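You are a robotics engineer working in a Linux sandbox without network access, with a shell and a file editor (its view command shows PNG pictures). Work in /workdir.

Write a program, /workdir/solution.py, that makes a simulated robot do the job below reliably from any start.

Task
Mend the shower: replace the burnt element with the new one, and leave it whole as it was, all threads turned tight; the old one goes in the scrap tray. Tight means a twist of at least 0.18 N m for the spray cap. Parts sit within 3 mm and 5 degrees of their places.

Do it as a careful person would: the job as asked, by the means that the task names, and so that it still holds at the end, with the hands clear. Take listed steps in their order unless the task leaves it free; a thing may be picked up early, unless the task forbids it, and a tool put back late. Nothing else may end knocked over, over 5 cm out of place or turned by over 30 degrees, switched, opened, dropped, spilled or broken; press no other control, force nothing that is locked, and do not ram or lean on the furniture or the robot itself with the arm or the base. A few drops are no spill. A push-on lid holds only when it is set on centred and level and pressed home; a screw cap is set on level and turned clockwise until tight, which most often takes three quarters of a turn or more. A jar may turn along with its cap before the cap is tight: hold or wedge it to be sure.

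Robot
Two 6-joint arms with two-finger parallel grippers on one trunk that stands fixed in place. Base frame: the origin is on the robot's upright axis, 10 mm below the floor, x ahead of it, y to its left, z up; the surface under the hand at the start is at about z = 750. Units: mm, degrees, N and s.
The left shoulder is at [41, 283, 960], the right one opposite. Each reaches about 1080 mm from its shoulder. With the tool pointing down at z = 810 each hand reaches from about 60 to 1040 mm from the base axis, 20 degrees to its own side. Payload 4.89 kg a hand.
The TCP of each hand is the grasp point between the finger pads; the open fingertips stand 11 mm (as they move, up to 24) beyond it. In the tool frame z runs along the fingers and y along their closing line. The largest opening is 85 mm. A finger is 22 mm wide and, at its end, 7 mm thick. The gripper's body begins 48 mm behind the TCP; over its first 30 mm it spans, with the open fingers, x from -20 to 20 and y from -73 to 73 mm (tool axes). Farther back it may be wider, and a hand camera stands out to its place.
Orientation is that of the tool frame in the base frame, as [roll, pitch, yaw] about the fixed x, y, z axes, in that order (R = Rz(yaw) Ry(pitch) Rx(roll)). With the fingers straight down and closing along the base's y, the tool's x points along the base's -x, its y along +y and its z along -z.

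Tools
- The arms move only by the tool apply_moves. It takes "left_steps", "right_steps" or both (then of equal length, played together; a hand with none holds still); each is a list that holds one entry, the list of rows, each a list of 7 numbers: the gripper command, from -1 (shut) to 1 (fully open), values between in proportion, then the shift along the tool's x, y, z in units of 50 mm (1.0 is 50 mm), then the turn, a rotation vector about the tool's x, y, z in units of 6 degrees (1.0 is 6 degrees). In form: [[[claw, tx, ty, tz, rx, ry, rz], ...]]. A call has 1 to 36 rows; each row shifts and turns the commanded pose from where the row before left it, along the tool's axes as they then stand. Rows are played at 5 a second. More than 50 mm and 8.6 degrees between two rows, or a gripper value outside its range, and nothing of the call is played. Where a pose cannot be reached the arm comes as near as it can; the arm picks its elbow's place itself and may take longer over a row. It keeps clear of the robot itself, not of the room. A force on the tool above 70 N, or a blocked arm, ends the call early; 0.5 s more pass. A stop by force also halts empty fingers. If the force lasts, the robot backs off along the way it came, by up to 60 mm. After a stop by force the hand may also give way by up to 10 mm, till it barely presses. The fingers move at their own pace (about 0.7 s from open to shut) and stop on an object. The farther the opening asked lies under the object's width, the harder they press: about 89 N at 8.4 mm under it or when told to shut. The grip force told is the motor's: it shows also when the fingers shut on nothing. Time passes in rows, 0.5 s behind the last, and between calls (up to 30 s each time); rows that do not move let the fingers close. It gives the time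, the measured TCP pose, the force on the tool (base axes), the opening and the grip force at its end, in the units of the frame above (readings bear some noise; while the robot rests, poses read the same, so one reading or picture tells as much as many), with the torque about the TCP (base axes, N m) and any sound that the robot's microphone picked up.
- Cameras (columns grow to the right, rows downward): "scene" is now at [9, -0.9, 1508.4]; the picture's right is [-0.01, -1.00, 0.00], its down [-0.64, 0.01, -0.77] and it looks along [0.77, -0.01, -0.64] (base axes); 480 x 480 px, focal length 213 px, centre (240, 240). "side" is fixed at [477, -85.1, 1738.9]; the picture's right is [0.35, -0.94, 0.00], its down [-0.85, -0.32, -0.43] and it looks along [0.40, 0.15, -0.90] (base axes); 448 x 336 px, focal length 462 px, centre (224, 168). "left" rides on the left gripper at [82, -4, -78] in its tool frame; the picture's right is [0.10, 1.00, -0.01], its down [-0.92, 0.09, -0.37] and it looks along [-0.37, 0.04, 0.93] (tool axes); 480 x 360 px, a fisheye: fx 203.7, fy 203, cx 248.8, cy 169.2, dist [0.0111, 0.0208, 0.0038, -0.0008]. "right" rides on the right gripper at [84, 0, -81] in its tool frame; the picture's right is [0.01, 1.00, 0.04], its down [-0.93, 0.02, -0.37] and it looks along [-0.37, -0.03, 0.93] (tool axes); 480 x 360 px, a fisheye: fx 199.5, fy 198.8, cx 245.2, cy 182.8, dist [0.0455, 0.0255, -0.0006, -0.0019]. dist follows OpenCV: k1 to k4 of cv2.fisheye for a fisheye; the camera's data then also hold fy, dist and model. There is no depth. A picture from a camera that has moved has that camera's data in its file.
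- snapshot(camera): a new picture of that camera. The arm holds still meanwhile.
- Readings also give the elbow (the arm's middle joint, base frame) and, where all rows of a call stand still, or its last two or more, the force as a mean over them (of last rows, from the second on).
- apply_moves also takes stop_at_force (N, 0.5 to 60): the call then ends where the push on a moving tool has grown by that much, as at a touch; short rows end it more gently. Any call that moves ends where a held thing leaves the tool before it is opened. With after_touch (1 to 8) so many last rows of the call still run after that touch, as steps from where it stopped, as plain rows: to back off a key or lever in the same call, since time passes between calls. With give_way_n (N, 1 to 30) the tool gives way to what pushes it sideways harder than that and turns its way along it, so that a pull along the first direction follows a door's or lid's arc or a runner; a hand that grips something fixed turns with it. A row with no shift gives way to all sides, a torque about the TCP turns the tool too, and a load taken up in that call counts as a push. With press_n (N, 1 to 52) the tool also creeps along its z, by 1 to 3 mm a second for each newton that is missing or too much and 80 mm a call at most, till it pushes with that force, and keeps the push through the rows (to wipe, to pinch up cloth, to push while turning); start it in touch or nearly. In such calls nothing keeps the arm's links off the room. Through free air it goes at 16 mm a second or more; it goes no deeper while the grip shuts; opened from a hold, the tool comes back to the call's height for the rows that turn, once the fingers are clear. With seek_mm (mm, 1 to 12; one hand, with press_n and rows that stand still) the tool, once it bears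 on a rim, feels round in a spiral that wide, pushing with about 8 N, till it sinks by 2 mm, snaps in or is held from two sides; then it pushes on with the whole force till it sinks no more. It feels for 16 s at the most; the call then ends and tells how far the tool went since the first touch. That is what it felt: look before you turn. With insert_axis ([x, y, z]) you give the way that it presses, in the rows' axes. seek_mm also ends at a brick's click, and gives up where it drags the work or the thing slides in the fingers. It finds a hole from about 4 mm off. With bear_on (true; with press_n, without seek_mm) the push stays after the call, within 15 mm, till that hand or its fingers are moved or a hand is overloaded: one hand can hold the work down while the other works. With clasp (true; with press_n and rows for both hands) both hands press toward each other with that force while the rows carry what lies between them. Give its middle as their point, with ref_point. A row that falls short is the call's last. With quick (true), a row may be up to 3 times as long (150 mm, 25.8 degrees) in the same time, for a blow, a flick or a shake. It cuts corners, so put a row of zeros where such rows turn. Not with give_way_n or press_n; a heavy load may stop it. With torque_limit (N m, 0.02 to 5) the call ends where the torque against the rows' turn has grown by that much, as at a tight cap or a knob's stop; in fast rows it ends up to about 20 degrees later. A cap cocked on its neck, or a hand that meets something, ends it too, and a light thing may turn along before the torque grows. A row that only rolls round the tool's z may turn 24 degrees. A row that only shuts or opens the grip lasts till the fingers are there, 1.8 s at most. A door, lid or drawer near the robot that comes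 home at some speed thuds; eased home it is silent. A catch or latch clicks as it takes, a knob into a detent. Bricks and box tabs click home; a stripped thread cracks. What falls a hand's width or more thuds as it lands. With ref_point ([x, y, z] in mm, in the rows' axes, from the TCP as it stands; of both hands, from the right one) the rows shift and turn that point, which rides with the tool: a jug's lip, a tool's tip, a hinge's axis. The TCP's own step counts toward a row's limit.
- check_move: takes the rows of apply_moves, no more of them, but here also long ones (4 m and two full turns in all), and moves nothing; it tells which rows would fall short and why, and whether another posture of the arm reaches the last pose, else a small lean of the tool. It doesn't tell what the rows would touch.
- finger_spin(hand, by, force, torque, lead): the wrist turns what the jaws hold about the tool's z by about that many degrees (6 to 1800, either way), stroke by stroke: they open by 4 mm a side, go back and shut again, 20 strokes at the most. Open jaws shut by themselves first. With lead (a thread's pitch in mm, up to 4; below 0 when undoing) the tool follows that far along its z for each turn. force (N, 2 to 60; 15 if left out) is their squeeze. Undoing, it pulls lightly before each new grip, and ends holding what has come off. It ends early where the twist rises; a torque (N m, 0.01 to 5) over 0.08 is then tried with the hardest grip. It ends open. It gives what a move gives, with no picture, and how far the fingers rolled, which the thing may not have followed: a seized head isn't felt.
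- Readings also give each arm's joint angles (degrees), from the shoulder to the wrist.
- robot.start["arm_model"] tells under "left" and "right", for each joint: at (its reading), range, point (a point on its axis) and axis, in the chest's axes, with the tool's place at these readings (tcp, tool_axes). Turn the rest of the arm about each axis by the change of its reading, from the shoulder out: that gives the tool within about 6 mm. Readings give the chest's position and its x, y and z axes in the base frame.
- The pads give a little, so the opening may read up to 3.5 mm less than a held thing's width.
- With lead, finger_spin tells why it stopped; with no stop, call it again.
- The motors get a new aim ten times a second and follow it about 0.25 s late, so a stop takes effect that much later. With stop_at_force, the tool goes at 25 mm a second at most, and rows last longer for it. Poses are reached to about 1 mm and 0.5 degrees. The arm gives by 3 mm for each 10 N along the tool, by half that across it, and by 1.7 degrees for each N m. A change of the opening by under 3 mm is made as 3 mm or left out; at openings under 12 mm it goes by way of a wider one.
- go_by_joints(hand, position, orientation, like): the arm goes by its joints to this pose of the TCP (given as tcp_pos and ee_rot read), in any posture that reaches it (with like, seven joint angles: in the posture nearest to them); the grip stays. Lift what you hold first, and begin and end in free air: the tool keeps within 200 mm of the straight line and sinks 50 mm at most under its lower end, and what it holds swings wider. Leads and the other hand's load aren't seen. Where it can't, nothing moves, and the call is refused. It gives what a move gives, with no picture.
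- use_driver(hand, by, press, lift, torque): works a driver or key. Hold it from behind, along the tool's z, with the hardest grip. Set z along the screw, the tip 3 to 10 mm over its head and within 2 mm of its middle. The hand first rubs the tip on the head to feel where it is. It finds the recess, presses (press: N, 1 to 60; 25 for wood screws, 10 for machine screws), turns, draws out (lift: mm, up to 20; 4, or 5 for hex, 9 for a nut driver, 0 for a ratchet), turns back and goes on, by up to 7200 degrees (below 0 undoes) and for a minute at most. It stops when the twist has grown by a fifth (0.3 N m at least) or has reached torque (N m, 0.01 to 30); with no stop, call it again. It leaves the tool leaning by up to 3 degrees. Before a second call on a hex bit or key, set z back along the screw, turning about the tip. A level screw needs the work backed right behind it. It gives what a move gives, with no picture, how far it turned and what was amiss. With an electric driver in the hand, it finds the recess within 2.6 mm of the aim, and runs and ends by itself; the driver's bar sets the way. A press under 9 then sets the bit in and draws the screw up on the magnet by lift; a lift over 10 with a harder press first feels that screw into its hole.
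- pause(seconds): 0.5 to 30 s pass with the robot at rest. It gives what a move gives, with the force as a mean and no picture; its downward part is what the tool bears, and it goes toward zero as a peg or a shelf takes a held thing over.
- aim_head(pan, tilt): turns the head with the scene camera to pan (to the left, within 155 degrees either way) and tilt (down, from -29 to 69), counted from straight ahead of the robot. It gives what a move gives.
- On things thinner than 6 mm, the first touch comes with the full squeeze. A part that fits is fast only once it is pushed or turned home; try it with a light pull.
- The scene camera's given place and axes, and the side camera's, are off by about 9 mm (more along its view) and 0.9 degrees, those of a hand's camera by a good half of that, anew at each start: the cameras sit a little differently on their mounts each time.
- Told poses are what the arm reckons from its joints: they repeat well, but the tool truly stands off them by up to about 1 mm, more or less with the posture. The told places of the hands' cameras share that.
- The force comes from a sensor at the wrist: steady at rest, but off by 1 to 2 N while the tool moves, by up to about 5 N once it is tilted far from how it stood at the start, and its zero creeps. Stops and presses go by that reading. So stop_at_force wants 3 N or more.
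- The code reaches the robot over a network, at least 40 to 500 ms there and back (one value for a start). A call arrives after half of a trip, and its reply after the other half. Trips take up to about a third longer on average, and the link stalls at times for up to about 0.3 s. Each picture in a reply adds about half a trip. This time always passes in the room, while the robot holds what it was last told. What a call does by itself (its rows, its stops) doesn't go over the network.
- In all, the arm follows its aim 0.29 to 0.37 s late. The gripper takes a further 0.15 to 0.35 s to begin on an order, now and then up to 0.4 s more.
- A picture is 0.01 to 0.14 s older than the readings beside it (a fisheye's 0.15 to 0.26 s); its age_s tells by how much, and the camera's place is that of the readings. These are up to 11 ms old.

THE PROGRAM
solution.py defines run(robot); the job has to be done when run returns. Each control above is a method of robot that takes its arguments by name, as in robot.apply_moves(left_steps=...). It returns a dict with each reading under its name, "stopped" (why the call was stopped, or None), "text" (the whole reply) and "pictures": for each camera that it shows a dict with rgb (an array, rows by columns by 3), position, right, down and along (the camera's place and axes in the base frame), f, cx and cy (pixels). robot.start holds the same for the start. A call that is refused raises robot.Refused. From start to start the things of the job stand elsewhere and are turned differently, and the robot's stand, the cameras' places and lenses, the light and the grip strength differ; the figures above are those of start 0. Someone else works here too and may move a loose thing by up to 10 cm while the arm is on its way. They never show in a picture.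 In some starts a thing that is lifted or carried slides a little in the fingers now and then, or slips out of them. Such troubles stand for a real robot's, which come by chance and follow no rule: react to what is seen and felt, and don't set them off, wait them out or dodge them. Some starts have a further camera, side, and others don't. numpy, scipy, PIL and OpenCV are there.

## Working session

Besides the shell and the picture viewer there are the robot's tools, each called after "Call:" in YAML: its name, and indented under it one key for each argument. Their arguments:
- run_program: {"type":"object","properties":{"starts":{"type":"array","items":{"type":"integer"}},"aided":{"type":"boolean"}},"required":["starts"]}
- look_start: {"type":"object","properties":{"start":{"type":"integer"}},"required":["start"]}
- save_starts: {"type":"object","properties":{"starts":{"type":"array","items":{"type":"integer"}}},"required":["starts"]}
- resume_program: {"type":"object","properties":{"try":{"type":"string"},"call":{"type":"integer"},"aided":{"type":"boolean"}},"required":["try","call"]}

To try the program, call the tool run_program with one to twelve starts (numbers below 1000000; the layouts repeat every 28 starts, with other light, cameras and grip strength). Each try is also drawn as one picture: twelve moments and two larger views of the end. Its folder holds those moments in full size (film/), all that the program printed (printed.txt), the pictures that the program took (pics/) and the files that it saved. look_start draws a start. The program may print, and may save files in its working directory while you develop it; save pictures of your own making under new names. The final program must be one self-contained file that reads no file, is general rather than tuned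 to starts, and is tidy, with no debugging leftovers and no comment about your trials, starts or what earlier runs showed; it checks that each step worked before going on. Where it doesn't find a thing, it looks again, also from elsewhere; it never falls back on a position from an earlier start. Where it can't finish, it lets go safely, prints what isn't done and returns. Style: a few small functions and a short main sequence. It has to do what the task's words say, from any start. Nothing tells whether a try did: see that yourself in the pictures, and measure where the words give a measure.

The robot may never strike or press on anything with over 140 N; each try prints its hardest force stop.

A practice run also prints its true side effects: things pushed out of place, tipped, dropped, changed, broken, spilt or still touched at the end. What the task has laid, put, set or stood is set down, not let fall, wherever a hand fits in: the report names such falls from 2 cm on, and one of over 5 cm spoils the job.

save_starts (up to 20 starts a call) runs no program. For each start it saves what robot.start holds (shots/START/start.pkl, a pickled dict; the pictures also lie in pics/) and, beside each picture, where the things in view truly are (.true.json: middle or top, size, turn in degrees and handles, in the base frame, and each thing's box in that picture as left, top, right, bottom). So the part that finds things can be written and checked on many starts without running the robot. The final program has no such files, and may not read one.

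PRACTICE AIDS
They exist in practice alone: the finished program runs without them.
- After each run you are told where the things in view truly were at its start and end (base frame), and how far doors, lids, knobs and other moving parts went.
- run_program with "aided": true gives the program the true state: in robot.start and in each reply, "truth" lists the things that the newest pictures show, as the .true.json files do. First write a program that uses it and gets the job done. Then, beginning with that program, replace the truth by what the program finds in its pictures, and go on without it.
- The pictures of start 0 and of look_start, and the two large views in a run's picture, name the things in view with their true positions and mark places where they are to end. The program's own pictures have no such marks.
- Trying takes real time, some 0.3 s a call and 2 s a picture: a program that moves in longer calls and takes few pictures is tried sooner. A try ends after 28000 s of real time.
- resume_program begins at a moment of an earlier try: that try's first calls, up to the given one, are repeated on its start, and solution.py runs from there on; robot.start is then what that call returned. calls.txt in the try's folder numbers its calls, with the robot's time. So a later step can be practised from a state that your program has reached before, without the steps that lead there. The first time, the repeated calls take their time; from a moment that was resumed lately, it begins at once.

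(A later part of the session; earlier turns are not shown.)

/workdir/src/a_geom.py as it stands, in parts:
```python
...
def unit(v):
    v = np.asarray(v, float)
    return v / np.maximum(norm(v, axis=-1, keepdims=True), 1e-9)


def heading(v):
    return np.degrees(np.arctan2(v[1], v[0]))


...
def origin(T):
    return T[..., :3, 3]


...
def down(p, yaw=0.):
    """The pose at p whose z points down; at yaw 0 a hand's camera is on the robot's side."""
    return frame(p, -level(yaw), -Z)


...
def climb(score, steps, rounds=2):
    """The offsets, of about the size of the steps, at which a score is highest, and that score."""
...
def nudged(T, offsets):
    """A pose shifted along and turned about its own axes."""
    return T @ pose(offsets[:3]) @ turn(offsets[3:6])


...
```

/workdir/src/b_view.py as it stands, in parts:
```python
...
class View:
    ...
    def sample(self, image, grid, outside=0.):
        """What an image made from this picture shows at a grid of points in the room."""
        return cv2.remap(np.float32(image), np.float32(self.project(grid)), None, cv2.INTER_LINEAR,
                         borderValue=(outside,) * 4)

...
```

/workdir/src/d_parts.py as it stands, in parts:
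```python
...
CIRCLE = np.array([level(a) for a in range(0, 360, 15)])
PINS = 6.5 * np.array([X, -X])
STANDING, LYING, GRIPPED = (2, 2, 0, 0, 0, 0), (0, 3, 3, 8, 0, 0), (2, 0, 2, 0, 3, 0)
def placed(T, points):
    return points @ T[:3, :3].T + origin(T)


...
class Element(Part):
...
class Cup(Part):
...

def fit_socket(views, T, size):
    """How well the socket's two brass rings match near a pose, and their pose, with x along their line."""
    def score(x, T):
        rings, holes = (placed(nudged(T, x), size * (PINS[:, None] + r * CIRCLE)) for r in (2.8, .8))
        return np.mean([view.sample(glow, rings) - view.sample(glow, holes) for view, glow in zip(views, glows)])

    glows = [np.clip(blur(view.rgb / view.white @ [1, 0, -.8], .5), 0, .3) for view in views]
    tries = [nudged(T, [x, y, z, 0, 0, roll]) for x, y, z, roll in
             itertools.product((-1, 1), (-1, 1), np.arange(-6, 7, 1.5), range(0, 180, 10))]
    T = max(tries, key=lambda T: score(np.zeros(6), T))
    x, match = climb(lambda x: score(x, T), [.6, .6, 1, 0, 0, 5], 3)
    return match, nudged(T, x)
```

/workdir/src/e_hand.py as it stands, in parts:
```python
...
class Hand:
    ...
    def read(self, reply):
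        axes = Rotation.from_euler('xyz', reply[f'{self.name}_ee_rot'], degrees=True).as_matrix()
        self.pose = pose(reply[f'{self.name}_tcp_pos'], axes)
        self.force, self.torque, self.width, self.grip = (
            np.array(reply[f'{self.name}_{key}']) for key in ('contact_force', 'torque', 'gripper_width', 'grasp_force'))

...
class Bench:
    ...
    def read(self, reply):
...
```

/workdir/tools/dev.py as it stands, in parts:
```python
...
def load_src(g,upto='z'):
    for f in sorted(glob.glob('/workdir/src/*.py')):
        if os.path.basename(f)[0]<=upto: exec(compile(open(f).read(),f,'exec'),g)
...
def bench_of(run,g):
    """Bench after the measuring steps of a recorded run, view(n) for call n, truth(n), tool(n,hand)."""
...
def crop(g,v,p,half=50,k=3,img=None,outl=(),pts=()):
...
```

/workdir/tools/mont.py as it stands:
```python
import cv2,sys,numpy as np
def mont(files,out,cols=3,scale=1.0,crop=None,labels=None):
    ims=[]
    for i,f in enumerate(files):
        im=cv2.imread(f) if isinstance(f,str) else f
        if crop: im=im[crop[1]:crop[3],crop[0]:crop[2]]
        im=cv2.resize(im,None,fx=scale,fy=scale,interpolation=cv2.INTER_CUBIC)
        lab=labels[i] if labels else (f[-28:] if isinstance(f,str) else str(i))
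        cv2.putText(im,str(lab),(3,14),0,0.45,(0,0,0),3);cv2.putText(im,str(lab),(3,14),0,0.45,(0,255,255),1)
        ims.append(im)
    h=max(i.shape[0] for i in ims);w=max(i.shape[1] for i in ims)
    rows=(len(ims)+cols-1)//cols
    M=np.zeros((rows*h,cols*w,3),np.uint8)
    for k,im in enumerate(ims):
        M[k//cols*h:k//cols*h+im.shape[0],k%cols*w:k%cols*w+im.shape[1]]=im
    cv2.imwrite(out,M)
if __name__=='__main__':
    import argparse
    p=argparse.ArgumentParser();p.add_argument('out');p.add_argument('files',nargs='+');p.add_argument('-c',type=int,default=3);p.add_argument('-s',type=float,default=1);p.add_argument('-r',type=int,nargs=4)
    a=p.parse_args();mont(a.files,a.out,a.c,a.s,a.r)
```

View /workdir/v/a.png

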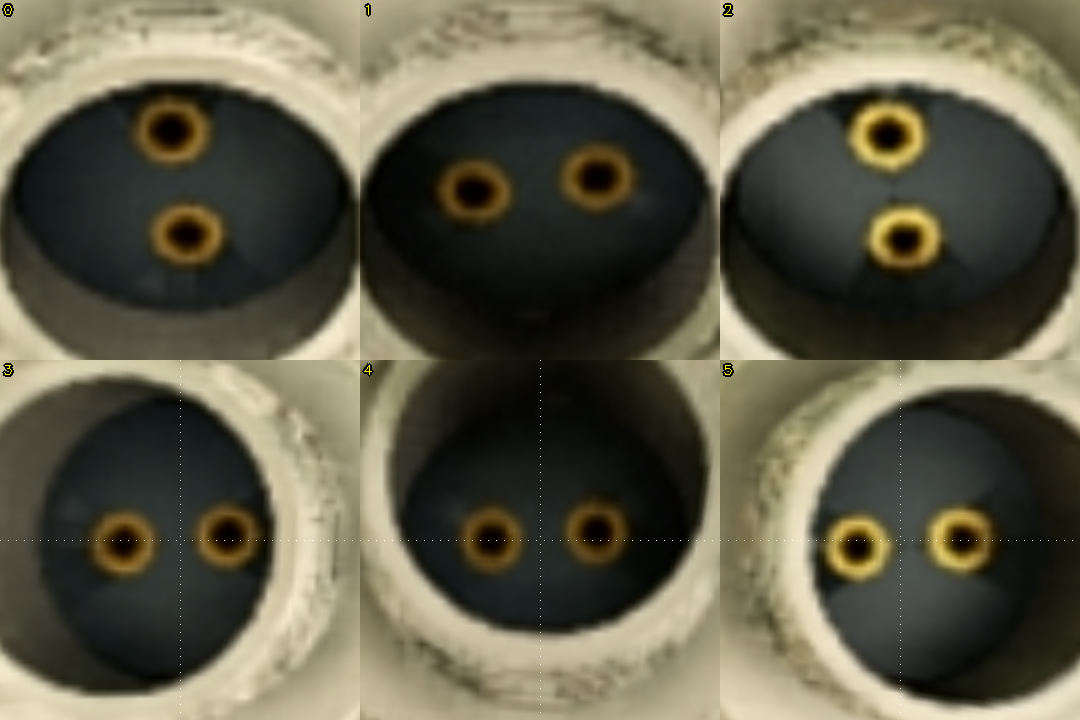

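```bash
cd /workdir && python3 - <<'E'
s=open('src/d_parts.py').read()
s=s.replace("PINS = 6.5 *","PINS = 7. *")
old=s[s.index("def fit_socket"):]
new='''def fit_socket(views, T, size):
    """How well the socket's two brass rings match near a pose (up to 1), and their pose, with x along their line."""
    points = np.vstack([size * PINS[:, None] + r * CIRCLE for r in (3.1, 1, 5.4)])
    pattern = unit(np.repeat([2, -1, -1], 2 * len(CIRCLE)))
    glows = [np.float32(np.maximum(view.rgb / view.white @ [1, 0, -1], 0)) for view in views]

    def score(T):
        seen = np.array([view.sample(glow, placed(T, points)).ravel() for view, glow in zip(views, glows)])
        return np.mean(unit(seen - seen.mean(1, keepdims=True)) @ pattern)

    offsets = itertools.product((-1.5, 0, 1.5), (-1.5, 0, 1.5), range(-6, 7, 2), [0], [0], range(0, 180, 12))
    T = max((nudged(T, x) for x in offsets), key=score)
    x, match = climb(lambda x: score(nudged(T, x)), [.6, .6, 1, 0, 0, 5], 3)
    return match, nudged(T, x)
'''
open('src/d_parts.py','w').write(s.replace(old,new))
E
cat > exp/d4.py <<'E'
import sys; sys.path.insert(0,'tools')
from dev import *
g=globals(); load_src(g)
b,view,truth,tool=bench_of('015_start11',g); ims=[]
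V=[view(n) for n in (122,125,127)]
t=time.time(); m,T=fit_socket(V,down([849.8,70,797.2]),b.size); print(m,origin(T),heading(T[:3,0]),time.time()-t)
for v in V: m,T=fit_socket([v],down([849.8,70,797.2]),b.size); print(m,origin(T),heading(T[:3,0]))
m,T=fit_socket([view(80)],down([849.8,70,797.2]),b.size); print(m)
for n in (41,80,104,117): print(n,json.dumps(truth(n)))
cup=Cup(b.size); el=Element(b.size)
for n in (80,87,89):
    v=view(n); T=down(np.array(truth(n)['heating cup']['centre'])+cup.length/2*Z); c=origin(T@cup.to_middle)
    ims+=[crop(g,v,c,75,2,outl=[(cup,T)]),crop(g,v,c,75,2,-v.warmth*1.6-.1)]
for n in (132,137,143,153,154,104): ims.append(view(n).rgb[30:330,90:390,::-1].copy())
mont(ims,'v/a.png',6,1)
E
python3 exp/d4.py
```

```text
0.9537552705348505 [849.77  70.17 798.37] 93.87675342582878 0.12761831283569336
0.9483468688997976 [849.89  68.71 800.71] 94.2424371287836
0.9721694983235031 [851.44  70.   795.58] 94.4607614671109
0.9488413423331614 [849.57  68.84 796.24] 93.89716365976372
0.0
41 {"new element": {"name": "new element", "centre": [818.0, -179.0, 743.0], "size": [24.0, 24.0, 53.0], "yaw": -117.0, "tilt": 92, "foot_top_z": [728.0, 757.0]}, "spray cap": {"name": "spray cap", "centre": [850.0, 71.0, 827.0], "size": [51.0, 51.0, 58.0], "yaw": -86.0, "tilt": 0, "foot_top_z": [798.0, 856.0]}, "scrap": {"name": "scrap", "top": [838.0, 360.0, 735.0], "size": [147.0, 103.0], "yaw": -70.0}, "leaflet": {"name": "leaflet", "centre": [1118.0, 106.0, 859.0], "size": [404.0, 185.0, 255.0], "yaw": -106.0, "tilt": 0, "foot_top_z": [731.0, 986.0]}, "scrap tray": {"name": "scrap tray", "centre": [838.0, 360.0, 747.0], "size": [153.0, 109.0, 32.0], "yaw": -70.0, "tilt": 0, "foot_top_z": [731.0, 763.0]}, "cotton pad pack": {"name": "cotton pad pack", "centre": [777.0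, -392.0, 824.0], "size": [50.0, 40.0, 185.0], "yaw": 50.0, "tilt": 0, "foot_top_z": [731.0, 916.0]}, "wooden block": {"name": "wooden block", "centre": [907.0, -214.0, 759.0], "size": [56.0, 47.0, 19.0], "yaw": 41.0, "tilt": 90, "foot_top_z": [731.0, 787.0]}}
80 {"heating cup": {"name": "heating cup", "centre": [850.0, 71.0, 824.0], "size": [35.0, 35.0, 51.0], "yaw": -86.0, "tilt": 0, "foot_top_z": [798.0, 849.0]}, "new element": {"name": "new element", "centre": [818.0, -179.0, 743.0], "size": [24.0, 24.0, 53.0], "yaw": -117.0, "tilt": 92, "foot_top_z": [728.0, 757.0]}, "spray cap": {"name": "spray cap", "centre": [629.0, 280.0, 760.0], "size": [51.0, 51.0, 58.0], "yaw": 154.0, "tilt": 0, "foot_top_z": [731.0, 789.0]}, "burnt element": {"name": "burnt element", "centre": [850.0, 71.0, 816.0], "size": [24.0, 24.0, 53.0], "yaw": -86.0, "tilt": 0, "foot_top_z": [790.0, 843.0]}, "scrap": {"name": "scrap", "top": [838.0, 360.0, 735.0], "size": [147.0, 103.0], "yaw": -70.0}, "leaflet": {"name": "leaflet", "centre": [1118.0, 106.0, 859.0], "size": [404.0, 185.0, 255.0], "yaw": -106.0, "tilt": 0, "foot_top_z": [731.0, 986.0]}, "wooden block": {"name": "wooden block", "centre": [907.0, -214.0, 759.0], "size": [56.0, 47.0, 19.0], "yaw": 41.0, "tilt": 90, "foot_top_z": [731.0, 787.0]}, "scrap tray": {"name": "scrap tray", "centre": [838.0, 360.0, 747.0], "size": [153.0, 109.0, 32.0], "yaw": -70.0, "tilt": 0, "foot_top_z": [731.0, 763.0]}, "cotton pad pack": {"name": "cotton pad pack", "centre": [777.0, -392.0, 824.0], "size": [50.0, 40.0, 185.0], "yaw": 50.0, "tilt": 0, "foot_top_z": [731.0, 916.0]}}
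104 {"heating cup": {"name": "heating cup", "centre": [630.0, 101.0, 757.0], "size": [35.0, 35.0, 51.0], "yaw": -86.0, "tilt": 0, "foot_top_z": [731.0, 782.0]}, "new element": {"name": "new element", "centre": [818.0, -179.0, 743.0], "size": [24.0, 24.0, 53.0], "yaw": -117.0, "tilt": 92, "foot_top_z": [728.0, 757.0]}, "spray cap": {"name": "spray cap", "centre": [629.0, 280.0, 760.0], "size": [51.0, 51.0, 58.0], "yaw": 154.0, "tilt": 0, "foot_top_z": [731.0, 789.0]}, "burnt element": {"name": "burnt element", "centre": [849.0, 71.0, 852.0], "size": [24.0, 24.0, 53.0], "yaw": -86.0, "tilt": 0, "foot_top_z": [825.0, 878.0]}, "scrap": {"name": "scrap", "top": [838.0, 360.0, 735.0], "size": [147.0, 103.0], "yaw": -70.0}, "leaflet": {"name": "leaflet", "centre": [1118.0, 106.0, 859.0], "size": [404.0, 185.0, 255.0], "yaw": -106.0, "tilt": 0, "foot_top_z": [731.0, 986.0]}, "wooden block": {"name": "wooden block", "centre": [907.0, -214.0, 759.0], "size": [56.0, 47.0, 19.0], "yaw": 41.0, "tilt": 90, "foot_top_z": [731.0, 787.0]}, "scrap tray": {"name": "scrap tray", "centre": [838.0, 360.0, 747.0], "size": [153.0, 109.0, 32.0], "yaw": -70.0, "tilt": 0, "foot_top_z": [731.0, 763.0]}, "cotton pad pack": {"name": "cotton pad pack", "centre": [777.0, -392.0, 824.0], "size": [50.0, 40.0, 185.0], "yaw": 50.0, "tilt": 0, "foot_top_z": [731.0, 916.0]}}
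117 {"new element": {"name": "new element", "centre": [818.0, -179.0, 743.0], "size": [24.0, 24.0, 53.0], "yaw": -117.0, "tilt": 92, "foot_top_z": [728.0, 757.0]}, "spray cap": {"name": "spray cap", "centre": [629.0, 280.0, 760.0], "size": [51.0, 51.0, 58.0], "yaw": 154.0, "tilt": 0, "foot_top_z": [731.0, 789.0]}, "burnt element": {"name": "burnt element", "centre": [836.0, 359.0, 747.0], "size": [24.0, 24.0, 53.0], "yaw": 116.0, "tilt": 92, "foot_top_z": [729.0, 765.0]}, "scrap": {"name": "scrap", "top": [838.0, 360.0, 735.0], "size": [147.0, 103.0], "yaw": -70.0}, "scrap tray": {"name": "scrap tray", "centre": [838.0, 360.0, 747.0], "size": [153.0, 109.0, 32.0], "yaw": -70.0, "tilt": 0, "foot_top_z": [731.0, 763.0]}, "leaflet": {"name": "leaflet", "centre": [1118.0, 106.0, 859.0], "size": [404.0, 185.0, 255.0], "yaw": -106.0, "tilt": 0, "foot_top_z": [731.0, 986.0]}, "cotton pad pack": {"name": "cotton pad pack", "centre": [777.0, -392.0, 824.0], "size": [50.0, 40.0, 185.0], "yaw": 50.0, "tilt": 0, "foot_top_z": [731.0, 916.0]}}
```

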